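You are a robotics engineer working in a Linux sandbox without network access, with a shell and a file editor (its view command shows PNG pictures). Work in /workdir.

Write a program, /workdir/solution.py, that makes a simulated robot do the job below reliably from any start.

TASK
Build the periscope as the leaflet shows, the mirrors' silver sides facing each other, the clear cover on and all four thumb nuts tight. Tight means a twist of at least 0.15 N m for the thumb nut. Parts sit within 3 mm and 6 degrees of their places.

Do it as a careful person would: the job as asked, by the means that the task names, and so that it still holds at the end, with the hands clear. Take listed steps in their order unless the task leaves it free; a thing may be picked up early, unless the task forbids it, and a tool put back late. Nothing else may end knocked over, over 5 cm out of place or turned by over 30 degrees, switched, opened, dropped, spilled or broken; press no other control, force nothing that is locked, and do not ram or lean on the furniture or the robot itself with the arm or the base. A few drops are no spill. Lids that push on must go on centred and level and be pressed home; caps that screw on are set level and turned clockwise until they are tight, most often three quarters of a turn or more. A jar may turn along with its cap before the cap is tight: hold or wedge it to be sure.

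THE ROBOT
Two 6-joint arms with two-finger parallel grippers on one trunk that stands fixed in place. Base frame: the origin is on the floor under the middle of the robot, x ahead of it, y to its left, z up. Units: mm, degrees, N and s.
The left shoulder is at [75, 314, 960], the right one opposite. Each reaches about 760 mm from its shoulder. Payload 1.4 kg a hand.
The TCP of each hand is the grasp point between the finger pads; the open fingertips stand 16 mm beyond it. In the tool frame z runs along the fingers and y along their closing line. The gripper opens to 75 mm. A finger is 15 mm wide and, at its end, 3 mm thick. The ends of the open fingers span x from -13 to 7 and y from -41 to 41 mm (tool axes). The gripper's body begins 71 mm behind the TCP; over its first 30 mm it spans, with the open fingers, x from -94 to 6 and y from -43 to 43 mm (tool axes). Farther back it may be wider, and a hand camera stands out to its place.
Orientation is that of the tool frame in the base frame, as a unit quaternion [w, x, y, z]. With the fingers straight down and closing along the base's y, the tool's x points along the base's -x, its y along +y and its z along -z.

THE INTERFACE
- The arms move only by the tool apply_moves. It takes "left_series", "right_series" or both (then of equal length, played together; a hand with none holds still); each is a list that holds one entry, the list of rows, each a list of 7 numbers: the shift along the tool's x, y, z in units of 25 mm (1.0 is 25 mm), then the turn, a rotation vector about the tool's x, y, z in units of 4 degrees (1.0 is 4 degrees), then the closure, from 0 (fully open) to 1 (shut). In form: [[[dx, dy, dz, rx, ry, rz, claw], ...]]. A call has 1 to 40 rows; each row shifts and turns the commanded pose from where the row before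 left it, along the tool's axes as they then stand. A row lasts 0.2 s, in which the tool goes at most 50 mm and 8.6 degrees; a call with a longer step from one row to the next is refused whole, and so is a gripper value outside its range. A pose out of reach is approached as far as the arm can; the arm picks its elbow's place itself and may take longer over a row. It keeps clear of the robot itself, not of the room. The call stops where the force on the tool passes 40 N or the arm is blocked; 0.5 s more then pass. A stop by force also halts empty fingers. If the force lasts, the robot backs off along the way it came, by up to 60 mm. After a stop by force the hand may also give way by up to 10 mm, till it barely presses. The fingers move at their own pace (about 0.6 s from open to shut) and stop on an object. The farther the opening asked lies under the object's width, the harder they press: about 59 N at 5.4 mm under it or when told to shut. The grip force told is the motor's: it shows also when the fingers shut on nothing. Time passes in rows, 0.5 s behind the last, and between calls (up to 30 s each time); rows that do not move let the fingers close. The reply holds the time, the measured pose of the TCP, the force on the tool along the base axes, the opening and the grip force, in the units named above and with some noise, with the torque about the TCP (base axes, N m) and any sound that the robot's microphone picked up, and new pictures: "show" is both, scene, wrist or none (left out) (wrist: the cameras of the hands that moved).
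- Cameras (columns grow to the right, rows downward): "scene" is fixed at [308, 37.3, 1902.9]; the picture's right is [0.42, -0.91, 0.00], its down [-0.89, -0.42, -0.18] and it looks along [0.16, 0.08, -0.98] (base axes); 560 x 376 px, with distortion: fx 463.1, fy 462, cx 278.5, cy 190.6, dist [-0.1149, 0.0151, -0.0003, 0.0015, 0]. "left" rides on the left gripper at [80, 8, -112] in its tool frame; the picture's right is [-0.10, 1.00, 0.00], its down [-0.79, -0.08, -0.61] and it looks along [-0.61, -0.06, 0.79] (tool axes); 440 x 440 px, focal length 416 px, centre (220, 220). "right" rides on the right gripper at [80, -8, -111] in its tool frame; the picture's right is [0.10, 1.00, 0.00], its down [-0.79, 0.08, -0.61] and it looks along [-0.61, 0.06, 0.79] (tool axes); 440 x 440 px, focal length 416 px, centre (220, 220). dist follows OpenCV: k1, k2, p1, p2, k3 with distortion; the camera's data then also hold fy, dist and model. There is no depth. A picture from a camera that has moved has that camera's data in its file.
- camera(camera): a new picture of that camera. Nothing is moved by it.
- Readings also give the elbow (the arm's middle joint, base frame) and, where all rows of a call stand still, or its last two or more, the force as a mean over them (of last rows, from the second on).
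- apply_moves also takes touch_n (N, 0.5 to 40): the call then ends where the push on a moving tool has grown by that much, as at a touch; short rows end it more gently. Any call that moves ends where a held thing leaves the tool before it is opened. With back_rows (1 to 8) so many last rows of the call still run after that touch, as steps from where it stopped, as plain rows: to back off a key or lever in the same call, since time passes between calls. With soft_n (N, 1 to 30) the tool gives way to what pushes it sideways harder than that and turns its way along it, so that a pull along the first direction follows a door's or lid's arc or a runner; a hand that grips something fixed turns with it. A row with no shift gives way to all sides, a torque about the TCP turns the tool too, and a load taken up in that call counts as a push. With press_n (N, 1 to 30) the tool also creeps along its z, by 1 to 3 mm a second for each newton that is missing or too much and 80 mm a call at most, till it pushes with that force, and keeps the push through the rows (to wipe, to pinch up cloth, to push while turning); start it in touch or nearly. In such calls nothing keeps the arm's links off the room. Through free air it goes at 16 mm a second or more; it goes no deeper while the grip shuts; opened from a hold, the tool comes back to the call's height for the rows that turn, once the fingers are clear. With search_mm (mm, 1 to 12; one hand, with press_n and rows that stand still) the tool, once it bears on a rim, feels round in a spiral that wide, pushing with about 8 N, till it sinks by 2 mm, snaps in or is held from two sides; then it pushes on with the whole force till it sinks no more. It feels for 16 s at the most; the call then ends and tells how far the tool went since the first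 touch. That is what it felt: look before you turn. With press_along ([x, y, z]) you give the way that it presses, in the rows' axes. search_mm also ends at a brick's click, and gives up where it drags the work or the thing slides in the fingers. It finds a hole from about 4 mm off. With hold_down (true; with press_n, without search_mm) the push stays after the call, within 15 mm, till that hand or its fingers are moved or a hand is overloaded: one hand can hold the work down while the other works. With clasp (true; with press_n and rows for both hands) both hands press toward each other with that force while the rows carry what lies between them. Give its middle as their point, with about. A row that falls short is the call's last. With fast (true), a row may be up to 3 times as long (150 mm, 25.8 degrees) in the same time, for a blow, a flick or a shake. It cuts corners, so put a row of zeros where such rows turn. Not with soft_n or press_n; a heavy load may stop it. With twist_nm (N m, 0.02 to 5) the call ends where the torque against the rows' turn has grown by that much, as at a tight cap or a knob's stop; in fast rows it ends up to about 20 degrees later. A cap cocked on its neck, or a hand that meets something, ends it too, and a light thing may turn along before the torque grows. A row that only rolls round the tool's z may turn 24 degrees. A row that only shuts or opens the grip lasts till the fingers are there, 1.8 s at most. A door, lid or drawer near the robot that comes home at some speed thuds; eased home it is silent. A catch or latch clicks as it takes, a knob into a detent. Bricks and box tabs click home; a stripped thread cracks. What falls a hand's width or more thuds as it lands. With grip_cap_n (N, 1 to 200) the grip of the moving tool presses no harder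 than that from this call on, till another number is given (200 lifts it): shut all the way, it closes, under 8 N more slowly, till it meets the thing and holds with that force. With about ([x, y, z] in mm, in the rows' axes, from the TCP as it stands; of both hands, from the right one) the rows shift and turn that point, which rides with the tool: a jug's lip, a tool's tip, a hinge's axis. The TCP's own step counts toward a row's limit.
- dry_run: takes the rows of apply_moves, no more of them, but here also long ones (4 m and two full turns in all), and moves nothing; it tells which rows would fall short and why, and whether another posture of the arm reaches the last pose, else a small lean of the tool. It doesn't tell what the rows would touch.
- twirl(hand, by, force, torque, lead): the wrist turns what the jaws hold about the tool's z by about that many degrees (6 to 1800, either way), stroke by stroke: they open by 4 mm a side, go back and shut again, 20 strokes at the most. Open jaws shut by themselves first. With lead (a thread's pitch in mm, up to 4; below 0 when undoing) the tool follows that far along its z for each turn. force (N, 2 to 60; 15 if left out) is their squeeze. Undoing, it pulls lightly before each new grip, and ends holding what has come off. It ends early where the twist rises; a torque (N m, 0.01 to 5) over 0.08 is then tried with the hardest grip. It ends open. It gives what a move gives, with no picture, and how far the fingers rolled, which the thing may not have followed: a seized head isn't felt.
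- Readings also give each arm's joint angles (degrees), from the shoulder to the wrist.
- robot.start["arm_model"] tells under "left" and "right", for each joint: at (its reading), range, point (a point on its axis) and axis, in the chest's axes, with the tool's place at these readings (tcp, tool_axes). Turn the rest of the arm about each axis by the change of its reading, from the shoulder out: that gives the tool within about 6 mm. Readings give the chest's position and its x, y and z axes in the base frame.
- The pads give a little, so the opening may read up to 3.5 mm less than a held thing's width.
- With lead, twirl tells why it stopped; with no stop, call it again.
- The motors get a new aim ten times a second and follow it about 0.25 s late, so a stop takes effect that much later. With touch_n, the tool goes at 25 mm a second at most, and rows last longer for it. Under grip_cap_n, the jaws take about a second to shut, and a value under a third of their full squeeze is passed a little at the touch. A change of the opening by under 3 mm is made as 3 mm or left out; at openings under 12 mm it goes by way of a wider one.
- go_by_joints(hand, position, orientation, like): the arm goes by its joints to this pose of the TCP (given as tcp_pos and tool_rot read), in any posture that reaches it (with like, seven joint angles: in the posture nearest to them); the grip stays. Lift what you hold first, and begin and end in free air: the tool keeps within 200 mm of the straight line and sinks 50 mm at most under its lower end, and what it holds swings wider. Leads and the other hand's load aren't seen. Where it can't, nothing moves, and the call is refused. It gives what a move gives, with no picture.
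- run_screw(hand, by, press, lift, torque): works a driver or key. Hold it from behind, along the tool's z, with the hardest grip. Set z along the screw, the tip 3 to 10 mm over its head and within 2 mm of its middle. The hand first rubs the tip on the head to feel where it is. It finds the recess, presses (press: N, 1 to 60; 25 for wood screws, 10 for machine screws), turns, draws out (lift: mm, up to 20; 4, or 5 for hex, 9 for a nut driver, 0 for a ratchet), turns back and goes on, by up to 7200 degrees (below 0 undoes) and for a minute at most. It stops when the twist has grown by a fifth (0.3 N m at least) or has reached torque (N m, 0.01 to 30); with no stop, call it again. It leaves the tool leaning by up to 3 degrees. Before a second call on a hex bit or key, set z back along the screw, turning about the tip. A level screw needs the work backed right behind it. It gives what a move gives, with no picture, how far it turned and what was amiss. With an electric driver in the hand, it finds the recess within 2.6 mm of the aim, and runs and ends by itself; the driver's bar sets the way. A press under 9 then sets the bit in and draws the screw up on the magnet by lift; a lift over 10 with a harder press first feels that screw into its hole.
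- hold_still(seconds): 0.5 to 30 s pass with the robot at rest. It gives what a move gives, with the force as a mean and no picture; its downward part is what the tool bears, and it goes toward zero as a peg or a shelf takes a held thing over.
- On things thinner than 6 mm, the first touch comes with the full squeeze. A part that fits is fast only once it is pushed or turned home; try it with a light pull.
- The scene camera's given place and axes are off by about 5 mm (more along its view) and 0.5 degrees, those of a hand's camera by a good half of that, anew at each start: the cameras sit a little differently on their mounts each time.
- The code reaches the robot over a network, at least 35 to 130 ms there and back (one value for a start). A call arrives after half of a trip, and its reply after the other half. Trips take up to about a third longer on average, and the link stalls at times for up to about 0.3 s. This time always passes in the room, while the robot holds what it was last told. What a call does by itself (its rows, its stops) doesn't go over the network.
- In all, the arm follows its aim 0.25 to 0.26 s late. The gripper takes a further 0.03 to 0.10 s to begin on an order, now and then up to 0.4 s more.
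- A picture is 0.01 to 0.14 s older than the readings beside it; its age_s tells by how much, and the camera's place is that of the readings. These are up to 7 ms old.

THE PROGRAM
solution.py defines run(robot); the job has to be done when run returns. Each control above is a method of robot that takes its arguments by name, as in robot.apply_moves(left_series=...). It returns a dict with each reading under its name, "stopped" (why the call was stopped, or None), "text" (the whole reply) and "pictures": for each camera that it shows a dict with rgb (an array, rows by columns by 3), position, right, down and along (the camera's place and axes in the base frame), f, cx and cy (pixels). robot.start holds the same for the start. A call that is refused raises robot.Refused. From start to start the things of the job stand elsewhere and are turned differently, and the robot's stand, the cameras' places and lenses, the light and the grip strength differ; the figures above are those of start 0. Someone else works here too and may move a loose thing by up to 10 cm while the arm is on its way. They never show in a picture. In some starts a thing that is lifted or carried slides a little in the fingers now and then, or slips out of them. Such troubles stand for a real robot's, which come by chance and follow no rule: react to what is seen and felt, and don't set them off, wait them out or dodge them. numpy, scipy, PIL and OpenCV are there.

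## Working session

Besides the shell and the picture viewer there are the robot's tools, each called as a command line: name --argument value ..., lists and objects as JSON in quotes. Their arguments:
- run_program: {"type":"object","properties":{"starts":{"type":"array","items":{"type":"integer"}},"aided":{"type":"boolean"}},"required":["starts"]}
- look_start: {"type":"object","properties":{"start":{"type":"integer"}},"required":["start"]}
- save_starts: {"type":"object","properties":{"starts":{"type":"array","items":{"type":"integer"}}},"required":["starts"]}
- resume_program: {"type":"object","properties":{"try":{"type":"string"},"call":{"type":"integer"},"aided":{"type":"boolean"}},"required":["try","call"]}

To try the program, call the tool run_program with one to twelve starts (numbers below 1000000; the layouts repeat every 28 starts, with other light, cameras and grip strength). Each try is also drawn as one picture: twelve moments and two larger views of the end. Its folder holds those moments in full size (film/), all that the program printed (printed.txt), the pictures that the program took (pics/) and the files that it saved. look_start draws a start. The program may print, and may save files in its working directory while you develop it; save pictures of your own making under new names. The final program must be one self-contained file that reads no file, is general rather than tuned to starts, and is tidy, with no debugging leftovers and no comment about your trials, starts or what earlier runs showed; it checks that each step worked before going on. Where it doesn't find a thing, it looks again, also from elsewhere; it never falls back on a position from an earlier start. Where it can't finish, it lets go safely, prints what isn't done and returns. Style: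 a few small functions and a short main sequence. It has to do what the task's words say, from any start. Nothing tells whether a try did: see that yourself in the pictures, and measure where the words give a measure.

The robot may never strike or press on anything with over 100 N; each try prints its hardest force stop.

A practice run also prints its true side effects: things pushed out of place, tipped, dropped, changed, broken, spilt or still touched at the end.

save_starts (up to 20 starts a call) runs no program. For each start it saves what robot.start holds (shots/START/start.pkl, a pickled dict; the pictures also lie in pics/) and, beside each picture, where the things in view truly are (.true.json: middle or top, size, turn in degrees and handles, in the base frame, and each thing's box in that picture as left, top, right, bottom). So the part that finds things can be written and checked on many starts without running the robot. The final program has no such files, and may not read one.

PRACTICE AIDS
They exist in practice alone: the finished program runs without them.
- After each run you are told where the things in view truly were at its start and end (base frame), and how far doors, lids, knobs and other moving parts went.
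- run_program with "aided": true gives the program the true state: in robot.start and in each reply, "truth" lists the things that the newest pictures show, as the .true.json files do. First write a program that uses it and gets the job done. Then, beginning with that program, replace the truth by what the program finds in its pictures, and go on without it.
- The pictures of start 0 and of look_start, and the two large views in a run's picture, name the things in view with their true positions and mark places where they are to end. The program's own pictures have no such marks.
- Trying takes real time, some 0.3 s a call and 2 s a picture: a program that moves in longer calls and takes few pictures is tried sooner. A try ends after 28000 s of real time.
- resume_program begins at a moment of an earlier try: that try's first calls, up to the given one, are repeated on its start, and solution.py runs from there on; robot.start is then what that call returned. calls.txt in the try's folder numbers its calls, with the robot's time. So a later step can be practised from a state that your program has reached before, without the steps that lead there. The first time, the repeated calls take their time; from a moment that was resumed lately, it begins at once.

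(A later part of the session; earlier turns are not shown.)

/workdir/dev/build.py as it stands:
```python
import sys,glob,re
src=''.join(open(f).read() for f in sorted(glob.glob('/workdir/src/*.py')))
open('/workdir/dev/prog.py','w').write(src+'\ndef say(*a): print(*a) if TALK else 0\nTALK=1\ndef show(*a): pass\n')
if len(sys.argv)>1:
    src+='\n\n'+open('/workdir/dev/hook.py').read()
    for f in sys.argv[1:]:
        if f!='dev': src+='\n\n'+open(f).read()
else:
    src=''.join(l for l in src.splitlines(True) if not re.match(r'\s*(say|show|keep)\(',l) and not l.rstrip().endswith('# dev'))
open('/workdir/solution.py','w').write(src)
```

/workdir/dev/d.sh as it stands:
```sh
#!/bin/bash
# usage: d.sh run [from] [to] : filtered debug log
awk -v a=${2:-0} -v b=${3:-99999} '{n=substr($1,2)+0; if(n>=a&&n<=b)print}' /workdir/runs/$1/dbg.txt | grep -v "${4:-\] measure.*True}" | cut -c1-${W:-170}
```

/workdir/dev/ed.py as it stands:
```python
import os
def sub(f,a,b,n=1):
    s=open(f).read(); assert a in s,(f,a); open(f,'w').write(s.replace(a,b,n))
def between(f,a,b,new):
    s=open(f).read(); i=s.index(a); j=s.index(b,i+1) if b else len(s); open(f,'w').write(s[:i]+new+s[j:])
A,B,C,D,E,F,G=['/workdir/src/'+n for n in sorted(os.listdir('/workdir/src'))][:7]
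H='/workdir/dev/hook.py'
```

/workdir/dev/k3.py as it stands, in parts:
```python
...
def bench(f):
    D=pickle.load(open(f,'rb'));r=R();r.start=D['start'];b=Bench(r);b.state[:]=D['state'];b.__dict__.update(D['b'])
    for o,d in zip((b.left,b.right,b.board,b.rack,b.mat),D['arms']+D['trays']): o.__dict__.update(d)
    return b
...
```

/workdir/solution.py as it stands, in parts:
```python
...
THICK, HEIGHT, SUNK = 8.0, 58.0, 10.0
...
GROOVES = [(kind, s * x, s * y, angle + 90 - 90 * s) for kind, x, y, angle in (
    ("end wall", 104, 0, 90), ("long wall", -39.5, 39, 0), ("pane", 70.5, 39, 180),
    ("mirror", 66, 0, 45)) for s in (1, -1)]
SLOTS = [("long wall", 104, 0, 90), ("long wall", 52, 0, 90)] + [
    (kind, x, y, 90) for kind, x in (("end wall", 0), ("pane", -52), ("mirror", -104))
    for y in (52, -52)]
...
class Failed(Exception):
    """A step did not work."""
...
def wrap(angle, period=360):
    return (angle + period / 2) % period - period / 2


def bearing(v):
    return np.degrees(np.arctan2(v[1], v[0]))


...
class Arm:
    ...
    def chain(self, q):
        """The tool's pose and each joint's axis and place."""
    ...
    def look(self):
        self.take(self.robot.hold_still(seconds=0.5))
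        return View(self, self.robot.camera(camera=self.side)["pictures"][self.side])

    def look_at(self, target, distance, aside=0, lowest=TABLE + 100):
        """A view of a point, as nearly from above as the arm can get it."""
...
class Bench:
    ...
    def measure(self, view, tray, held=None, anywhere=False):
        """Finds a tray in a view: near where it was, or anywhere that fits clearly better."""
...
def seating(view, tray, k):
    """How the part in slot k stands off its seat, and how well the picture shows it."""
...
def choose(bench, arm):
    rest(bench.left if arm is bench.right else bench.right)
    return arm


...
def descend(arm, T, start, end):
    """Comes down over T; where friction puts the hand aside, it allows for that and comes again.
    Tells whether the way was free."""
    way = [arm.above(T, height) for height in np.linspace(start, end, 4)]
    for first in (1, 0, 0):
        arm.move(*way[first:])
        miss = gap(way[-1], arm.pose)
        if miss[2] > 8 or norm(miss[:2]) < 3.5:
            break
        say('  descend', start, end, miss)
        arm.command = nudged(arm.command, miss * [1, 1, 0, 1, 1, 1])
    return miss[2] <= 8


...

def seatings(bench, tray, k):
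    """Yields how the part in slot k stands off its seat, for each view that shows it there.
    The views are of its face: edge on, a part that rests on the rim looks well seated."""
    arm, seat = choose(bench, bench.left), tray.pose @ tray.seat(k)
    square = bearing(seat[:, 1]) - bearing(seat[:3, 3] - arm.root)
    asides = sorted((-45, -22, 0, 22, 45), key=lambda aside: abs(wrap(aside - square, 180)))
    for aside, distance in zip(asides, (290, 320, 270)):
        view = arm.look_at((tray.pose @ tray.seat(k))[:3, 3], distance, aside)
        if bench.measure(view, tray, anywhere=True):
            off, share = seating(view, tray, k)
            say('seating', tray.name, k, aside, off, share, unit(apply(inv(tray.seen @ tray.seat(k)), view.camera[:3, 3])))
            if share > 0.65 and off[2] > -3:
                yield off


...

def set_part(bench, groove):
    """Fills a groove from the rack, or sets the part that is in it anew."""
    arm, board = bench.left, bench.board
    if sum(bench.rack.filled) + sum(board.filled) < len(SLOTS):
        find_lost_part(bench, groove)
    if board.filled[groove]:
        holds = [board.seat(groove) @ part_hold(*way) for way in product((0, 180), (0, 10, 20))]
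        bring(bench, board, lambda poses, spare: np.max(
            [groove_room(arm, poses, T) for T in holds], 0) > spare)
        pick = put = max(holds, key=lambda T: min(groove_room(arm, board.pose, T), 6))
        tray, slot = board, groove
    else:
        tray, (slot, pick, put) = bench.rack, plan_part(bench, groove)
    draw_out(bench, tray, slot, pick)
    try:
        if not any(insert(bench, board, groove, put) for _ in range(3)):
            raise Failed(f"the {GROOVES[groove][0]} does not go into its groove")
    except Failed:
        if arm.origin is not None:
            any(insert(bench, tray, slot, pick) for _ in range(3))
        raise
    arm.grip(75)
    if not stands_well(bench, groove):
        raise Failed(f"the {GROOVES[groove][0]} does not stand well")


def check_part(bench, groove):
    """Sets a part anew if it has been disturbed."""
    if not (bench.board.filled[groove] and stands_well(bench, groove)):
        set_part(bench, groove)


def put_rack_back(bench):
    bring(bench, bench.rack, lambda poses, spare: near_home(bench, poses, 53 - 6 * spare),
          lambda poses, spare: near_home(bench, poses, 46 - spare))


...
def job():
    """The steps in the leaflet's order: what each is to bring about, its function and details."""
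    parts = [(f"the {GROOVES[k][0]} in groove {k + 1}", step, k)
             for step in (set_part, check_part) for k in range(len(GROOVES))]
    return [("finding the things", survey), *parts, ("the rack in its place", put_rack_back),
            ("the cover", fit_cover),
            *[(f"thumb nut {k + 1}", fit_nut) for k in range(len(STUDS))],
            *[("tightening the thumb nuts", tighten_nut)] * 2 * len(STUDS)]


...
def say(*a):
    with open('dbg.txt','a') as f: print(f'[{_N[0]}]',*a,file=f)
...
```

run_program --starts '[181,26,143,173,149,12]' --aided true

```text
start 181: the program ran to its end; ended at 869 s after 653 calls; force stops 0; side effects: none; picture: runs/032_start181/film.png
truly, at the start (base frame, mm): grooved periscope board middle [522.0, 39.0, 782.0], turned 104.0 degrees; long wall middle [603.0, 338.0, 776.0], turned -90.0 degrees; long wall middle [551.0, 338.0, 776.0], turned -90.0 degrees; end wall middle [499.0, 390.0, 776.0], turned -90.0 degrees; end wall middle [499.0, 286.0, 776.0], turned -90.0 degrees; window pane middle [447.0, 390.0, 776.0], turned -90.0 degrees; window pane middle [447.0, 286.0, 776.0], turned -90.0 degrees; red-backed mirror middle [395.0, 390.0, 776.0], turned -90.0 degrees; red-backed mirror middle [395.0, 286.0, 776.0], turned -90.0 degrees; periscope cover middle [496.0, -206.0, 768.0], turned 2.0 degrees; thumb nut middle [443.0, -408.0, 749.0], turned -179.0 degrees; thumb nut middle [536.0, -308.0, 761.0], turned -86.0 degrees; thumb nut middle [552.0, -359.0, 749.0], turned -11.0 degrees; thumb nut middle [601.0, -335.0, 761.0], turned 125.0 degrees; wall rack middle [499.0, 338.0, 748.0], turned -90.0 degrees; cover board middle [497.0, -242.0, 746.0], turned -88.0 degrees
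truly, at the end (base frame, mm): grooved periscope board middle [458.0, 81.0, 782.0], turned 74.0 degrees; long wall middle [410.0, 53.0, 777.0], turned 74.0 degrees; long wall middle [507.0, 108.0, 777.0], turned 74.0 degrees; end wall middle [429.0, -19.0, 777.0], turned 164.0 degrees; end wall middle [488.0, 181.0, 777.0], turned 164.0 degrees; window pane middle [477.0, 2.0, 777.0], turned -106.0 degrees; window pane middle [441.0, 159.0, 777.0], turned 73.0 degrees; red-backed mirror middle [440.0, 17.0, 777.0], turned 119.0 degrees; red-backed mirror middle [477.0, 144.0, 777.0], turned -61.0 degrees; periscope cover middle [496.0, -206.0, 768.0], turned 2.0 degrees; thumb nut middle [443.0, -408.0, 749.0], turned -179.0 degrees; thumb nut middle [536.0, -308.0, 761.0], turned -86.0 degrees; thumb nut middle [552.0, -359.0, 749.0], turned -11.0 degrees; thumb nut middle [601.0, -335.0, 761.0], turned 125.0 degrees; wall rack middle [482.0, 339.0, 748.0], turned -95.0 degrees; cover board middle [497.0, -242.0, 746.0], turned -88.0 degrees
set_part: the mirror does not stand well
set_part: the mirror does not stand well
set_part: the mirror does not stand well
set_part: the mirror does not stand well
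set_part: the mirror does not stand well
left 9

start 26: the program ran to its end; ended at 1382 s after 1026 calls; force stops 0; side effects: none; picture: runs/032_start26/film.png
truly, at the start (base frame, mm): grooved periscope board middle [563.0, -25.0, 782.0], turned 53.0 degrees; long wall middle [653.0, 238.0, 776.0], turned -90.0 degrees; long wall middle [601.0, 238.0, 776.0], turned -90.0 degrees; end wall middle [549.0, 290.0, 776.0], turned -90.0 degrees; end wall middle [549.0, 186.0, 776.0], turned -90.0 degrees; window pane middle [497.0, 290.0, 776.0], turned -90.0 degrees; window pane middle [497.0, 186.0, 776.0], turned -90.0 degrees; red-backed mirror middle [445.0, 290.0, 776.0], turned -90.0 degrees; red-backed mirror middle [445.0, 186.0, 776.0], turned -90.0 degrees; periscope cover middle [496.0, -265.0, 768.0], turned 1.0 degrees; thumb nut middle [414.0, -424.0, 761.0], turned -146.0 degrees; thumb nut middle [517.0, -442.0, 761.0], turned -176.0 degrees; thumb nut middle [560.0, -382.0, 761.0], turned 89.0 degrees; thumb nut middle [622.0, -454.0, 753.0], turned 7.0 degrees; cover board middle [523.0, -343.0, 746.0], turned -82.0 degrees; wall rack middle [549.0, 238.0, 748.0], turned -90.0 degrees
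truly, at the end (base frame, mm): grooved periscope board middle [418.0, 13.0, 782.0], turned 21.0 degrees; long wall middle [469.0, -9.0, 777.0], turned 22.0 degrees; long wall middle [367.0, 35.0, 777.0], turned 21.0 degrees; end wall middle [515.0, 51.0, 777.0], turned 111.0 degrees; end wall middle [321.0, -24.0, 784.0], turned -69.0 degrees; window pane middle [469.0, 75.0, 777.0], turned -159.0 degrees; window pane middle [366.0, -48.0, 777.0], turned -159.0 degrees; red-backed mirror middle [479.0, 37.0, 777.0], turned -114.0 degrees; red-backed mirror middle [358.0, -11.0, 777.0], turned 66.0 degrees; periscope cover middle [496.0, -265.0, 768.0], turned 1.0 degrees; thumb nut middle [414.0, -424.0, 761.0], turned -146.0 degrees; thumb nut middle [517.0, -442.0, 761.0], turned -176.0 degrees; thumb nut middle [560.0, -382.0, 761.0], turned 89.0 degrees; thumb nut middle [622.0, -454.0, 753.0], turned 7.0 degrees; wall rack middle [471.0, 240.0, 748.0], turned -81.0 degrees; cover board middle [523.0, -343.0, 746.0], turned -82.0 degrees
set_part: the mirror does not stand well
check_part: the end wall does not stand well
check_part: the end wall does not stand well
check_part: the end wall does not stand well
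check_part: the end wall does not stand well
check_part: the end wall does not go into its groove
left 7

start 143: the program ran to its end; ended at 808 s after 580 calls; force stops 0; side effects: none; picture: runs/032_start143/film.png
truly, at the start (base frame, mm): grooved periscope board middle [503.0, -124.0, 782.0], turned 89.0 degrees; long wall middle [503.0, 188.0, 776.0], turned -90.0 degrees; long wall middle [451.0, 188.0, 776.0], turned -90.0 degrees; end wall middle [399.0, 240.0, 776.0], turned -90.0 degrees; end wall middle [399.0, 136.0, 776.0], turned -90.0 degrees; window pane middle [347.0, 240.0, 776.0], turned -90.0 degrees; window pane middle [347.0, 136.0, 776.0], turned -90.0 degrees; red-backed mirror middle [295.0, 240.0, 776.0], turned -90.0 degrees; red-backed mirror middle [295.0, 136.0, 776.0], turned -90.0 degrees; periscope cover middle [400.0, -356.0, 768.0], turned 0.0 degrees; thumb nut middle [321.0, -475.0, 761.0], turned -157.0 degrees; thumb nut middle [376.0, -521.0, 753.0], turned 6.0 degrees; thumb nut middle [432.0, -462.0, 761.0], turned -90.0 degrees; thumb nut middle [496.0, -462.0, 761.0], turned -90.0 degrees; cover board middle [400.0, -392.0, 746.0], turned -90.0 degrees; wall rack middle [399.0, 188.0, 748.0], turned -90.0 degrees
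truly, at the end (base frame, mm): grooved periscope board middle [368.0, -31.0, 782.0], turned 17.0 degrees; long wall middle [418.0, -57.0, 777.0], turned -163.0 degrees; long wall middle [319.0, -6.0, 777.0], turned -163.0 degrees; end wall middle [269.0, -62.0, 777.0], turned 107.0 degrees; end wall middle [468.0, -2.0, 777.0], turned -74.0 degrees; window pane middle [313.0, -89.0, 777.0], turned -164.0 degrees; window pane middle [425.0, 26.0, 777.0], turned -164.0 degrees; red-backed mirror middle [305.0, -50.0, 777.0], turned -118.0 degrees; red-backed mirror middle [431.0, -13.0, 777.0], turned -118.0 degrees; periscope cover middle [400.0, -356.0, 768.0], turned 0.0 degrees; thumb nut middle [321.0, -475.0, 761.0], turned -157.0 degrees; thumb nut middle [376.0, -521.0, 753.0], turned 6.0 degrees; thumb nut middle [432.0, -462.0, 761.0], turned -90.0 degrees; thumb nut middle [496.0, -462.0, 761.0], turned -90.0 degrees; wall rack middle [399.0, 188.0, 748.0], turned -90.0 degrees; cover board middle [400.0, -392.0, 746.0], turned -90.0 degrees
set_part: the mirror does not stand well
set_part: the mirror does not stand well
set_part: the mirror does not stand well
set_part: the mirror does not stand well
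set_part: the mirror does not stand well
left 9

start 173: the program ran to its end; ended at 844 s after 628 calls; force stops 0; side effects: none; picture: runs/032_start173/film.png
truly, at the start (base frame, mm): grooved periscope board middle [554.0, -14.0, 782.0], turned -73.0 degrees; long wall middle [656.0, 288.0, 776.0], turned -90.0 degrees; long wall middle [604.0, 288.0, 776.0], turned -90.0 degrees; end wall middle [551.0, 339.0, 776.0], turned -90.0 degrees; end wall middle [552.0, 235.0, 776.0], turned -90.0 degrees; window pane middle [499.0, 339.0, 776.0], turned -90.0 degrees; red-backed mirror middle [447.0, 339.0, 776.0], turned -90.0 degrees; red-backed mirror middle [448.0, 235.0, 776.0], turned -90.0 degrees; periscope cover middle [550.0, -256.0, 768.0], turned 0.0 degrees; thumb nut middle [395.0, -367.0, 749.0], turned 144.0 degrees; thumb nut middle [629.0, -458.0, 749.0], turned 164.0 degrees; thumb nut middle [452.0, -394.0, 761.0], turned -53.0 degrees; thumb nut middle [511.0, -344.0, 761.0], turned 98.0 degrees; cover board middle [550.0, -292.0, 746.0], turned -90.0 degrees; wall rack middle [552.0, 287.0, 748.0], turned -90.0 degrees
truly, at the end (base frame, mm): grooved periscope board middle [436.0, 41.0, 782.0], turned -140.0 degrees; long wall middle [380.0, 44.0, 777.0], turned -140.0 degrees; long wall middle [492.0, 37.0, 777.0], turned -140.0 degrees; end wall middle [515.0, 108.0, 777.0], turned 130.0 degrees; window pane middle [407.0, -35.0, 777.0], turned -140.0 degrees; window pane middle [464.0, 116.0, 777.0], turned 40.0 degrees; red-backed mirror middle [386.0, -2.0, 777.0], turned 85.0 degrees; red-backed mirror middle [486.0, 83.0, 777.0], turned -95.0 degrees; periscope cover middle [550.0, -256.0, 768.0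], turned 0.0 degrees; thumb nut middle [395.0, -367.0, 749.0], turned 144.0 degrees; thumb nut middle [629.0, -458.0, 749.0], turned 164.0 degrees; thumb nut middle [452.0, -394.0, 761.0], turned -53.0 degrees; thumb nut middle [511.0, -344.0, 761.0], turned 98.0 degrees; wall rack middle [471.0, 288.0, 748.0], turned -81.0 degrees; cover board middle [550.0, -292.0, 746.0], turned -90.0 degrees; periscope leaflet middle [842.0, 51.0, 873.0], turned -84.0 degrees
set_part: the mirror does not stand well
set_part: the mirror does not stand well
set_part: the mirror does not stand well
set_part: the mirror does not stand well
set_part: the mirror does not stand well
left 9

start 149: the program ran to its end; ended at 997 s after 714 calls; force stops 0; side effects: none; picture: runs/032_start149/film.png
truly, at the start (base frame, mm): grooved periscope board middle [590.0, 11.0, 782.0], turned -118.0 degrees; long wall middle [653.0, 288.0, 776.0], turned -90.0 degrees; long wall middle [601.0, 288.0, 776.0], turned -90.0 degrees; end wall middle [549.0, 340.0, 776.0], turned -90.0 degrees; end wall middle [549.0, 236.0, 776.0], turned -90.0 degrees; window pane middle [497.0, 340.0, 776.0], turned -90.0 degrees; window pane middle [497.0, 236.0, 776.0], turned -90.0 degrees; red-backed mirror middle [445.0, 340.0, 776.0], turned -90.0 degrees; red-backed mirror middle [445.0, 236.0, 776.0], turned -90.0 degrees; periscope cover middle [574.0, -235.0, 768.0], turned 2.0 degrees; thumb nut middle [420.0, -397.0, 753.0], turned 116.0 degrees; thumb nut middle [617.0, -410.0, 749.0], turned -72.0 degrees; thumb nut middle [526.0, -435.0, 749.0], turned 28.0 degrees; thumb nut middle [675.0, -353.0, 761.0], turned 20.0 degrees; wall rack middle [549.0, 288.0,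 748.0], turned -90.0 degrees; cover board middle [576.0, -271.0, 746.0], turned -88.0 degrees
truly, at the end (base frame, mm): grooved periscope board middle [438.0, 67.0, 782.0], turned -154.0 degrees; long wall middle [490.0, 49.0, 777.0], turned -154.0 degrees; long wall middle [385.0, 85.0, 777.0], turned -154.0 degrees; end wall middle [532.0, 112.0, 777.0], turned 115.0 degrees; end wall middle [344.0, 22.0, 777.0], turned 116.0 degrees; window pane middle [485.0, 133.0, 777.0], turned -154.0 degrees; window pane middle [391.0, 1.0, 777.0], turned -155.0 degrees; red-backed mirror middle [497.0, 95.0, 777.0], turned -109.0 degrees; red-backed mirror middle [350.0, 244.0, 774.0], turned -91.0 degrees; periscope cover middle [574.0, -235.0, 768.0], turned 2.0 degrees; thumb nut middle [420.0, -397.0, 753.0], turned 116.0 degrees; thumb nut middle [617.0, -410.0, 749.0], turned -72.0 degrees; thumb nut middle [526.0, -435.0, 749.0], turned 28.0 degrees; thumb nut middle [675.0, -353.0, 761.0], turned 20.0 degrees; wall rack middle [456.0, 292.0, 747.0], turned -91.0 degrees; periscope leaflet middle [856.0, 44.0, 873.0], turned -86.0 degrees
set_part: the grip missed
set_part: the mirror does not stand well
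set_part: the mirror does not stand well
set_part: the mirror does not stand well
set_part: the mirror does not stand well
set_part: the mirror does not stand well
left 10

start 12: the program ran to its end; ended at 898 s after 663 calls; force stops 0; side effects: none; picture: runs/032_start12/film.png
truly, at the start (base frame, mm): grooved periscope board middle [479.0, 23.0, 782.0], turned -72.0 degrees; long wall middle [553.0, 338.0, 776.0], turned -90.0 degrees; long wall middle [501.0, 338.0, 776.0], turned -90.0 degrees; end wall middle [449.0, 390.0, 776.0], turned -90.0 degrees; end wall middle [449.0, 286.0, 776.0], turned -90.0 degrees; window pane middle [397.0, 390.0, 776.0], turned -90.0 degrees; window pane middle [397.0, 286.0, 776.0], turned -90.0 degrees; red-backed mirror middle [345.0, 390.0, 776.0], turned -90.0 degrees; red-backed mirror middle [345.0, 286.0, 776.0], turned -90.0 degrees; periscope cover middle [466.0, -205.0, 768.0], turned 0.0 degrees; thumb nut middle [354.0, -312.0, 761.0], turned -90.0 degrees; thumb nut middle [418.0, -312.0, 761.0], turned -90.0 degrees; thumb nut middle [565.0, -364.0, 753.0], turned -6.0 degrees; thumb nut middle [365.0, -413.0, 749.0], turned -77.0 degrees; wall rack middle [449.0, 338.0, 748.0], turned -90.0 degrees; cover board middle [450.0, -242.0, 746.0], turned -90.0 degrees
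truly, at the end (base frame, mm): grooved periscope board middle [425.0, 76.0, 782.0], turned -84.0 degrees; long wall middle [460.0, 119.0, 777.0], turned 96.0 degrees; long wall middle [390.0, 32.0, 777.0], turned 96.0 degrees; end wall middle [436.0, -28.0, 777.0], turned -174.0 degrees; end wall middle [414.0, 179.0, 777.0], turned -174.0 degrees; window pane middle [471.0, 10.0, 777.0], turned 96.0 degrees; window pane middle [379.0, 142.0, 777.0], turned 96.0 degrees; red-backed mirror middle [432.0, 10.0, 777.0], turned 141.0 degrees; red-backed mirror middle [418.0, 142.0, 777.0], turned -39.0 degrees; periscope cover middle [466.0, -205.0, 768.0], turned 0.0 degrees; thumb nut middle [354.0, -312.0, 761.0], turned -90.0 degrees; thumb nut middle [418.0, -312.0, 761.0], turned -90.0 degrees; thumb nut middle [565.0, -364.0, 753.0], turned -6.0 degrees; thumb nut middle [365.0, -413.0, 749.0], turned -77.0 degrees; wall rack middle [449.0, 338.0, 748.0], turned -90.0 degrees; cover board middle [450.0, -242.0, 746.0], turned -90.0 degrees
check_part: the end wall does not stand well
check_part: the end wall does not stand well
check_part: the end wall does not stand well
check_part: the end wall does not stand well
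check_part: the end wall does not stand well
left 7
```

```bash
cd /workdir; for s in 181 26 143 173 149 12; do echo == $s; grep -E 'seating|FAILED' runs/032_start$s/dbg.txt | sed 's/\([0-9]\.[0-9][0-9]\)[0-9]*/\1/g' | awk '!/board [0-5] /||1' | cut -c1-120 | awk '{k=$4} 1' | grep -vE 'FAILED' | awk '{c[$4]++; if (c[$4]<=4) print}' ; done; grep FAILED /tmp/k4.txt; wc -l /tmp/k4.txt
```

```text
== 181
[120] seating board 0 -45 [-0.05  0.22  0.   -0.01  0.27  0.11] 0.98 [-0.14  0.5   0.85]
[161] seating board 1 45 [ 0.38  0.08  2.36 -2.07  2.03 -0.19] 0.92 [0.4  0.34 0.85]
[202] seating board 2 0 [ 0.04 -0.02 -0.33 -0.21  0.02 -0.02] 1.0 [-0.11 -0.52  0.85]
[263] seating board 3 22 [-0.11  0.04 -0.06  0.21  0.06 -0.03] 0.98 [0.03 0.53 0.85]
[303] seating board 4 22 [ 0.41  0.07  0.46 -0.61  0.24 -0.05] 0.95 [0.02 0.53 0.85]
[344] seating board 5 0 [ 0.23 -0.42  1.06  0.8   1.2  -0.27] 0.95 [-0.09 -0.51  0.85]
[403] seating board 6 45 [-0.22 -0.17  0.57  0.15 -0.57 -0.17] 0.98 [-0.23 -0.48  0.85]
[441] seating board 7 45 [-0.43  0.1   0.85 -1.05  0.04  0.07] 0.24 [0.09 0.52 0.85]
[444] seating board 7 22 [ 0.09 -0.11  1.99  1.94 -4.3  -0.06] 0.29 [0.28 0.45 0.85]
[447] seating board 7 0 [ 0.04  0.18  0.8   0.86 -1.91 -0.31] 0.40 [0.43 0.31 0.85]
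[492] seating board 7 45 [-0.    0.06  0.8  -0.68 -0.02 -0.01] 0.25 [0.1  0.52 0.85]
== 26
[127] seating board 0 -45 [ 0.22 -0.34  0.3   0.63  0.55  0.17] 0.94 [ 0.27 -0.52  0.81]
[197] seating board 1 45 [ 0.17 -0.5   2.51  1.12 -1.16 -0.2 ] 0.93 [-0.3  -0.43  0.85]
[200] seating board 1 22 [ 0.19 -0.3   1.19 -0.49 -1.23 -0.13] 0.80 [-0.44 -0.29  0.85]
[264] seating board 2 -22 [-0.03  0.38  0.08 -0.11 -0.06 -0.14] 0.96 [0.02 0.53 0.85]
[329] seating board 3 -22 [-0.14 -0.08  0.25  0.58 -0.18 -0.02] 1.0 [ 0.03 -0.6   0.8 ]
[370] seating board 4 -45 [-0.19 -0.28  0.69  0.66  1.05 -0.16] 0.88 [-0.11 -0.53  0.84]
[409] seating board 5 -22 [-0.03  0.11  1.44 -1.56  0.07 -0.13] 1.0 [0.08 0.52 0.85]
[443] seating board 6 0 [-0.15  0.08  0.83 -0.92 -0.15  0.04] 0.43 [0.14 0.51 0.85]
[446] seating board 6 22 [-0.16  0.    0.43 -0.06 -0.85  0.02] 0.21 [-0.06  0.53  0.85]
[449] seating board 6 -22 [ 0.05  0.09  0.93 -0.83  0.19 -0.08] 0.61 [0.32 0.42 0.85]
[493] seating board 6 0 [-0.02  0.1   1.22 -1.24 -0.68  0.01] 0.36 [0.14 0.52 0.84]
[542] seating board 7 22 [ 0.16 -0.16  1.27  0.75  0.33 -0.09] 0.98 [-0.08 -0.52  0.85]
[545] seating board 0 45 [ 0.3  -0.03 -0.42  0.67  0.05 -0.08] 1.0 [0.13 0.59 0.8 ]
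[548] seating board 1 45 [ 0.41 -0.24  2.08 -2.38  1.92 -0.19] 0.69 [-0.29 -0.43  0.85]
[551] seating board 1 22 [ 0.12 -0.16  1.78 -2.65  3.13 -0.22] 0.80 [-0.45 -0.29  0.85]
== 143
[120] seating board 0 45 [ 0.11 -0.52  1.79  0.72 -0.71 -0.28] 0.88 [-0.29 -0.45  0.84]
[156] seating board 1 45 [-0.37  0.4   0.39 -0.27 -0.09 -0.16] 0.97 [0.11 0.53 0.84]
[192] seating board 2 -22 [ 0.01 -0.01 -0.63 -0.19 -0.08 -0.02] 1.0 [ 0.03 -0.54  0.84]
[231] seating board 3 -22 [ 0.29  0.12  0.39 -0.51 -0.23 -0.04] 0.98 [0.04 0.55 0.84]
[271] seating board 4 -22 [ 0.1   0.07  1.07 -0.95  0.15 -0.13] 1.0 [0.1  0.54 0.83]
[310] seating board 5 -45 [-0.53 -0.16  0.11  0.07  0.93 -0.2 ] 0.84 [-0.14 -0.53  0.84]
[349] seating board 6 22 [-0.13 -0.07  1.    0.38  0.1  -0.08] 0.85 [-0.09 -0.54  0.84]
[385] seating board 7 22 [-0.28  0.07 -3.11 -1.1   7.82  0.06] 0.24 [-0.06  0.55  0.83]
[388] seating board 7 0 [ 0.23  0.05  0.53 -0.68  0.1  -0.05] 0.39 [0.15 0.52 0.84]
[391] seating board 7 45 [ 0.07  0.02 -0.45 -0.04 -0.34 -0.  ] 0.37 [-0.25  0.48  0.84]
[429] seating board 7 22 [-0.12  0.02 -3.43 -0.24  8.07  0.1 ] 0.22 [-0.05  0.55  0.84]
== 173
[124] seating board 0 45 [ 0.2  -0.42  0.82 -0.13 -0.85 -0.28] 0.85 [-0.39 -0.36  0.85]
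[166] seating board 1 45 [-0.02  0.34  0.37  0.07 -0.38 -0.25] 0.92 [0.21 0.5  0.84]
[236] seating board 2 -22 [ 0.2  -0.08 -0.25 -0.32  0.32 -0.07] 0.98 [-0.08 -0.53  0.85]
[293] seating board 3 -22 [-0.44  0.07 -0.66  0.88  0.54  0.03] 0.98 [0.15 0.52 0.84]
[331] seating board 4 0 [ 0.37  0.13  0.77 -1.14 -0.39 -0.04] 0.96 [-0.    0.55  0.84]
[365] seating board 5 -22 [ 0.21 -0.21  0.68  0.42  0.84 -0.16] 0.94 [-0.03 -0.53  0.84]
[399] seating board 6 45 [-0.23 -0.06  0.9   0.55  0.21 -0.05] 0.98 [ 0.01 -0.54  0.84]
[433] seating board 7 22 [-0.12  0.02  0.48 -0.23 -0.82  0.01] 0.17 [0.07 0.53 0.84]
[436] seating board 7 0 [ 0.06  0.08  0.77 -0.76 -0.14 -0.07] 0.27 [0.25 0.48 0.84]
[439] seating board 7 45 [-0.37 -0.03 -0.28  0.28 -0.09  0.  ] 0.32 [-0.15  0.52  0.84]
[477] seating board 7 22 [-0.18  0.03  0.76 -0.33 -0.94  0.02] 0.16 [0.07 0.54 0.84]
== 149
[200] seating board 0 45 [-0.29  0.29  0.37 -0.34 -0.1  -0.13] 1.0 [0.07 0.6  0.8 ]
[239] seating board 1 45 [-0.19 -0.38  1.79  0.93 -0.97 -0.09] 0.91 [-0.24 -0.46  0.85]
[296] seating board 2 -22 [-0.31  0.37 -0.09  0.13  0.08 -0.07] 0.98 [-0.04  0.52  0.85]
[386] seating board 3 -45 [-0.08  0.03 -0.18  0.12 -0.21  0.03] 1.0 [-0.15 -0.58  0.8 ]
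[426] seating board 4 -45 [ 0.13 -0.04 -0.22 -0.68  0.61 -0.17] 0.95 [-0.07 -0.52  0.85]
[465] seating board 5 -22 [ 0.53  0.1   0.82 -0.95  0.02 -0.09] 0.95 [0.04 0.53 0.84]
[506] seating board 6 0 [-0.01  0.04  0.29 -0.37  0.31 -0.01] 0.27 [0.09 0.52 0.85]
[509] seating board 6 22 [-0.05  0.01  0.19 -0.19  0.55 -0.  ] 0.19 [-0.1   0.52  0.85]
[512] seating board 6 -22 [ 0.1   0.12  0.45 -0.37  0.68 -0.09] 0.58 [0.27 0.45 0.85]
[555] seating board 6 0 [-0.17  0.06  1.49 -0.62 -0.63  0.01] 0.24 [0.1  0.52 0.85]
== 12
[124] seating board 0 -45 [-0.3   0.12  0.11 -0.68  0.13  0.12] 0.97 [0.05 0.61 0.79]
[159] seating board 1 -45 [ 0.15 -0.18  0.6   0.58  0.54  0.01] 0.94 [ 0.14 -0.52  0.84]
[195] seating board 2 22 [-0.08  0.04 -0.09 -0.09  0.37  0.01] 1.0 [-0.11 -0.53  0.84]
[233] seating board 3 45 [-0.05  0.01  0.18  0.04  0.44 -0.  ] 0.98 [0.01 0.55 0.84]
[273] seating board 4 45 [ 0.52  0.12  0.84 -0.88 -0.02 -0.02] 0.98 [-0.02  0.62  0.79]
[310] seating board 5 22 [ 0.18 -0.45  1.32  1.47 -0.36 -0.08] 0.94 [-0.13 -0.52  0.84]
[347] seating board 6 45 [ 0.09 -0.21  0.49 -0.29 -0.53 -0.16] 1.0 [-0.38 -0.37  0.85]
[382] seating board 7 45 [ 0.31  0.13  0.74 -0.18  0.6  -0.23] 0.49 [0.29 0.46 0.84]
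[385] seating board 7 22 [ 0.1   0.14  0.4   0.29  1.49 -0.28] 0.47 [0.44 0.32 0.84]
[388] seating board 7 -45 [0.35 0.1  0.3  0.67 0.56 0.27] 0.90 [ 0.46 -0.28  0.84]
[391] seating board 0 -45 [ 0.05  0.02  0.01  0.13  0.17 -0.03] 1.0 [0.03 0.61 0.79]
[394] seating board 1 -45 [-0.09 -0.34  3.44 -0.72 -0.62  0.07] 0.77 [ 0.16 -0.51  0.84]
[397] seating board 1 -22 [-0.24 -0.33 -8.18  3.35  0.02 -0.02] 0.72 [ 0.35 -0.41  0.84]
[400] seating board 1 0 [-0.29 -0.43  4.29  0.87  4.46  0.05] 0.35 [ 0.48 -0.25  0.84]
112 /tmp/k4.txt
```

```bash
cd /workdir; cat runs/028_*/dbg.txt runs/030_*/dbg.txt | grep ' seating ' | tr -d '[]' | awk '{print $3,$6,sqrt($7*$7+$8*$8+$9*$9),$10}' | python -c "
import sys,numpy as np
A=np.loadtxt(sys.stdin)
for k in range(4):
    B=A[A[:,0]//2==k];print(k,len(B));print(np.percentile(B[:,1:],[0,5,50,95,100],axis=0).round(2).T)
"; for s in 26 12 149; do grep -E 'descend|approach again|FAILED' runs/032_start$s/dbg.txt | cut -c1-130; done; grep -hE 'descend|approach again' runs/032_start{181,143,173}/dbg.txt; grep -h 'seating board [2-5]' runs/032_*/dbg.txt | wc -l
```

```text
0 38
[[-1.46 -0.97 -0.02  1.81  2.07]
 [ 0.15  0.29  0.92  1.3   1.69]
 [ 0.91  0.91  0.96  1.    1.  ]]
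1 56
[[-1.4  -1.18 -0.15  0.75  1.3 ]
 [ 0.1   0.24  0.59  1.92  2.47]
 [ 0.71  0.93  1.    1.    1.  ]]
2 38
[[-2.22 -0.78  0.42  1.88  2.28]
 [ 0.24  0.35  1.    2.32  2.7 ]
 [ 0.84  0.91  0.99  1.    1.  ]]
3 38
[[-1.08 -0.9   0.32  1.36  1.47]
 [ 0.19  0.24  0.8   1.61  2.43]
 [ 0.78  0.81  0.95  1.    1.  ]]
[228]   descend 100 35 [ 2.28 -2.73 -0.27 -0.17 -0.37 -0.34]
[229]   descend 100 35 [-3.97  3.1   3.35 -0.05  0.21  0.11]
[449] FAILED set_part (6,) the mirror does not stand well
[503]   descend 100 35 [ 1.48  3.56  0.72 -0.12 -0.18 -0.13]
[504]   descend 100 35 [-1.91 -3.97  0.22 -0.12 -0.22 -0.53]
[575]   descend 65 22 [-4.81  5.59  6.34  1.7   0.3   0.21]
[576]   descend 65 22 [ 2.65 -3.31  7.93 -0.88 -0.19  0.11]
[598]   approach again True True
[640] FAILED check_part (1,) the end wall does not stand well
[740] FAILED check_part (1,) the end wall does not stand well
[759]   approach again True False
[767]   descend 100 35 [-3.51 -0.62  3.08 -0.15  0.12  0.3 ]
[770]   approach again True False
[821] FAILED check_part (1,) the end wall does not stand well
[879] FAILED check_part (1,) the end wall does not stand well
[1019] FAILED check_part (1,) the end wall does not go into its groove
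[443] FAILED check_part (1,) the end wall does not stand well
[497] FAILED check_part (1,) the end wall does not stand well
[552] FAILED check_part (1,) the end wall does not stand well
[607] FAILED check_part (1,) the end wall does not stand well
[659] FAILED check_part (1,) the end wall does not stand well
[77] FAILED set_part (0,) the grip missed
[512] FAILED set_part (6,) the mirror does not stand well
[561] FAILED set_part (6,) the mirror does not stand well
[610] FAILED set_part (6,) the mirror does not stand well
[661] FAILED set_part (6,) the mirror does not stand well
[710] FAILED set_part (6,) the mirror does not stand well
[362]   descend 100 65 [-3.97  2.01 -0.54  0.44  0.02  0.05]
24
```

```bash
cd /workdir; n=$(grep -m1 'grip missed' runs/032_start149/dbg.txt | tr -d '[]' | cut -d' ' -f1); echo $n; W=150 dev/d.sh 032_start149 $((n-40)) $((n+25)) | head -40;  awk -v a=$((n-16)) -v b=$n '$1>=a && $1<=b' runs/032_start149/calls2.txt | cut -c1-160; grep -A0 'measure l rack' runs/032_start149/dbg.txt | tail -4 | cut -c1-170
```

```text
77
[56] mat [286, 0, 444, 286, 0, 286]
[56] mat [449, 92, 181, 201, 287]
[56] measure r cover's board False [50, 50] [ 588.91 -266.38    3.06] d [0. 0. 0.] local 
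[59] DONE finding the things
[59] TIME 62.0 105.4 real 127 cpu 21
[59] route board 16 [599.05  16.55  62.69] [449.05  56.55  26.69]
[77] FAILED set_part (0,) the grip missed
[81] route board 16 [598.92  16.18  62.81] [448.92  56.18  26.81]
[95] grasp r [0.3  1.44 0.62 0.1  0.15 0.12] 16.2
63 115.0 apply_moves r {} [516.4, -28.0, 798.1] F [-2.6, -1.0, 1.5] M [-0.01, 0.04, -0.03] op 75.1 0.1  
66 117.8 apply_moves r {} [507.6, -41.1, 778.8] F [3.9, 2.8, -1.5] M [-0.01, 0.02, -0.02] op 21.3 0.1  
67 118.9 apply_moves r {} [512.2, -34.5, 770.2] F [-3.9, -2.4, 2.1] M [-0.02, 0.03, 0.05] op 21.3 0.1  
68 119.8 apply_moves r {} [513.2, -32.0, 770.2] F [-4.5, -2.8, 0.9] M [-0.01, -0.03, 0.02] op 21.3 0.1  
69 120.6 apply_moves r {} [512.8, -31.5, 770.0] F [3.8, 0.7, 2.9] M [-0.01, 0.03, 0.01] op 21.3 0.1  
70 121.5 apply_moves r {} [512.8, -31.3, 769.9] F [-0.5, -1.9, 3.0] M [0.06, -0.02, 0.05] op 21.3 0.1  
71 122.5 apply_moves r {} [516.2, -22.7, 767.5] F [-4.1, -5.7, 13.9] M [0.03, -0.02, 0.08] op 21.3 0.0  
72 123.4 apply_moves r {} [516.2, -23.4, 766.6] F [-3.1, -4.0, 18.6] M [-0.01, 0.06, 0.05] op 21.3 0.1  
73 124.2 apply_moves r {} [516.5, -22.7, 767.3] F [-4.1, -5.5, 14.5] M [0.05, 0.09, 0.07] op 21.3 0.1  
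74 125.0 apply_moves r {} [516.2, -22.9, 766.3] F [-4.9, -7.0, 19.7] M [0.08, 0.07, 0.06] op 21.3 0.1  
75 126.2 apply_moves r {} [516.9, -20.6, 768.7] F [-5.3, -4.1, 5.8] M [0.02, -0.05, 0.03] op 21.3 0.0  
76 127.2 apply_moves r {'grip_cap_n': 200} [517.1, -20.5, 768.9] F [-3.0, -3.9, 6.1] M [0.03, 0.04, 0.05] op 21.3 0.1  
77 128.9 apply_moves r {} [515.5, -20.4, 862.7] F [-2.4, -1.1, -1.7] M [-0.04, -0.07, 0.0] op 21.3 0.0  
[432] measure l rack True [220, 238] [462.49 299.57  -0.68] d [ 0.31 -0.61 -0.1 ] local [ 0.78 -0.59 -1.03  0.04 -0.3  -0.14]
--
[468] measure l rack True [153, 168] [462.64 299.86  -0.71] d [ 0.16  0.24 -0.02] local [ 0.02  0.29 -0.41  0.08  0.01  0.01]
[471] measure l rack True [116, 143] [463.07 299.19  -0.84] d [ 0.43 -0.67 -0.12] local [ 0.51 -0.76 -0.12 -0.01 -0.08 -0.15]
```

```bash
cd /workdir/dev; cat > /tmp/p2.py <<'EOF'
from ed import *
sub(D,'''        if miss[2] > 8 or norm(miss[:2]) < 3.5:''','''        if miss[2] > 8 or norm(miss[:2]) < 4.5:''')
sub(D,'miss * [1, 1, 0, 1, 1, 1]','0.8 * miss * [1, 1, 0, 1, 1, 1]')
between(E,'def seatings(bench','def set_part(bench','''def face_views(bench, tray, k):
    """Yields views of slot k, as square to the face of its part as the arm can get them."""
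    arm, seat = choose(bench, bench.left), tray.pose @ tray.seat(k)
    square = bearing(seat[:, 1]) - bearing(seat[:3, 3] - arm.root)
    asides = sorted((-45, -22, 0, 22, 45), key=lambda aside: abs(wrap(aside - square, 180)))
    for aside, distance in zip(asides, (290, 320, 270)):
        yield arm.look_at((tray.pose @ tray.seat(k))[:3, 3], distance, aside)


def stands(bench, tray, k, views, rise=2.5, tilt=4):
    """Whether one of some views shows a part in slot k, raised and tilted by less than so much."""
    for view in views:
        if bench.measure(view, tray, anywhere=True):
            off, share = seating(view, tray, k)
            say('seating', tray.name, k, off, share)
            if share > 0.55 and -3 < off[2] < rise and norm(off[3:]) < tilt:
                return True
    return False


def stands_well(bench, groove):
    """Checks the part just set.  Edge on, as the hand sees it from where it let go, a long wall
    or a pane may look well seated although it rests on the groove's rim."""
    edge_on = [bench.left.look()] if GROOVES[groove][0] in ("end wall", "mirror") else []
    return stands(bench, bench.board, groove,
                  chain(edge_on, face_views(bench, bench.board, groove)))


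def find_lost_part(bench, groove):
    """Looks whether a part that left the fingers has dropped into a slot or into its groove."""
    kind = GROOVES[groove][0]
    places = [(bench.rack, k) for k, slot in enumerate(SLOTS) if slot[0] == kind]
    for tray, k in [*places, (bench.board, groove)]:
        if not tray.filled[k] and stands(bench, tray, k, face_views(bench, tray, k), SUNK, 10):
            tray.filled[k] = True
            return
    raise Failed(f"the {kind} has fallen and does not stand where it could be taken again")


''')
between(E,'def check_part(bench','def put_rack_back','')
between(G,'    parts = [(f"the','    return [("finding','''    parts = [(f"the {GROOVES[k][0]} in groove {k + 1}", set_part, k) for k in range(len(GROOVES))]
''')
EOF
PYTHONPATH=. python /tmp/p2.py; cd ..; python dev/build.py; awk 'length>100' solution.py; wc -l solution.py; python -c "import solution"; diff <(cat /tmp/src_030/*.py) <(cat src/*.py); cp -r src /tmp/src_033
```

```text
1989 solution.py
1111a1112,1125
> def descend(arm, T, start, end):
>     """Comes down over T; where friction puts the hand aside, it allows for that and comes again.
>     Tells whether the way was free."""
>     way = [arm.above(T, height) for height in np.linspace(start, end, 4)]
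>     for first in (1, 0, 0):
>         arm.move(*way[first:])
>         miss = gap(way[-1], arm.pose)
>         if miss[2] > 8 or norm(miss[:2]) < 4.5:
>             break
>         say('  descend', start, end, miss)
>         arm.command = nudged(arm.command, 0.8 * miss * [1, 1, 0, 1, 1, 1])
>     return miss[2] <= 8
> 
> 
1121,1123c1135
<             if k:
<                 way = np.linspace(heights[k - 1], height, 4)[1:]
<                 arm.move(*[arm.above(tray.seen @ T, h) for h in way])
---
>             free = k == 0 or descend(arm, tray.seen @ T, heights[k - 1], height)
1125c1137
<             found = bench.measure(views[-1], tray, held)
---
>             found = free and bench.measure(views[-1], tray, held)
1126a1139
>                 say('  approach again', free, found)
1208,1209c1221,1222
< def drag(bench, tray, places):
<     """Slides a tray along as much of a way as one grip allows."""
---
> def best_hold(bench, tray, places):
>     """Through how many of these places one grip can slide a tray, and that arm and handhold."""
1214,1217c1227,1233
<         options.append(((count, min(room[count - 1], 10)), arm, T, width, opening))
<     (count, _), arm, T, width, opening = max(options, key=lambda option: option[0])
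<     if count < 2:
<         raise Failed(f"the {tray.name} is out of reach")
---
>         options.append((count, min(room[count - 1], 10), (arm, T, width, opening)))
>     return max(options, key=lambda option: option[:2])[::2]
> 
> 
> def drag(bench, tray, places, hold):
>     """Slides a tray through some places."""
>     poses, (arm, T, width, opening) = level(places, tray.top), hold
1224,1225c1240,1241
<     play = 5 * (width == THICK) * unit(gap(poses[0], poses[count - 1])[:3])
<     way = shift(*play) @ poses[1:count] @ inv(poses[0]) @ arm.pose
---
>     play = 5 * (width == THICK) * unit(gap(poses[0], poses[-1])[:3])
>     way = shift(*play) @ poses[1:] @ inv(poses[0]) @ arm.pose
1248c1264,1265
<             if way is None:
---
>             count, hold = (0, None) if way is None else best_hold(bench, tray, way)
>             if count < 2:
1250c1267
<             drag(bench, tray, way)
---
>             drag(bench, tray, way[:count], hold)
1391a1409,1428
> def face_views(bench, tray, k):
>     """Yields views of slot k, as square to the face of its part as the arm can get them."""
>     arm, seat = choose(bench, bench.left), tray.pose @ tray.seat(k)
>     square = bearing(seat[:, 1]) - bearing(seat[:3, 3] - arm.root)
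>     asides = sorted((-45, -22, 0, 22, 45), key=lambda aside: abs(wrap(aside - square, 180)))
>     for aside, distance in zip(asides, (290, 320, 270)):
>         yield arm.look_at((tray.pose @ tray.seat(k))[:3, 3], distance, aside)
> 
> 
> def stands(bench, tray, k, views, rise=2.5, tilt=4):
>     """Whether one of some views shows a part in slot k, raised and tilted by less than so much."""
>     for view in views:
>         if bench.measure(view, tray, anywhere=True):
>             off, share = seating(view, tray, k)
>             say('seating', tray.name, k, off, share)
>             if share > 0.55 and -3 < off[2] < rise and norm(off[3:]) < tilt:
>                 return True
>     return False
> 
> 
1393,1406c1430,1434
<     """Checks a part from where the hand let it go.  A long wall is seen from its side as well,
<     since one end may rest on the groove's rim outside that picture."""
<     def seated(view, anywhere):
<         if not bench.measure(view, board, anywhere=anywhere):
<             return False
<         off, share = seating(view, board, groove)
<         say('seating', groove, off, share)
<         return share > 0.5 and abs(off[2]) < 2.5 and norm(off[3:]) < 4
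< 
<     arm, board = bench.left, bench.board
<     seat = board.pose @ board.seat(groove)
<     aside = np.clip(wrap(bearing(seat[:, 1]) - bearing(seat[:3, 3] - arm.root), 180), -45, 45)
<     return seated(arm.look(), False) and (
<         GROOVES[groove][0] != "long wall" or seated(arm.look_at(seat[:3, 3], 290, aside), True))
---
>     """Checks the part just set.  Edge on, as the hand sees it from where it let go, a long wall
>     or a pane may look well seated although it rests on the groove's rim."""
>     edge_on = [bench.left.look()] if GROOVES[groove][0] in ("end wall", "mirror") else []
>     return stands(bench, bench.board, groove,
>                   chain(edge_on, face_views(bench, bench.board, groove)))
1411c1439
<     arm, kind = choose(bench, bench.left), GROOVES[groove][0]
---
>     kind = GROOVES[groove][0]
1413,1418c1441,1444
<     for (tray, k), aside in product([*places, (bench.board, groove)], (40, -40)):
<         if not tray.filled[k]:
<             view = arm.look_at((tray.pose @ tray.seat(k))[:3, 3], 270, aside)
<             if bench.measure(view, tray, anywhere=True) and seating(view, tray, k)[1] > 0.5:
<                 tray.filled[k] = True
<                 return
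---
>     for tray, k in [*places, (bench.board, groove)]:
>         if not tray.filled[k] and stands(bench, tray, k, face_views(bench, tray, k), SUNK, 10):
>             tray.filled[k] = True
>             return
```

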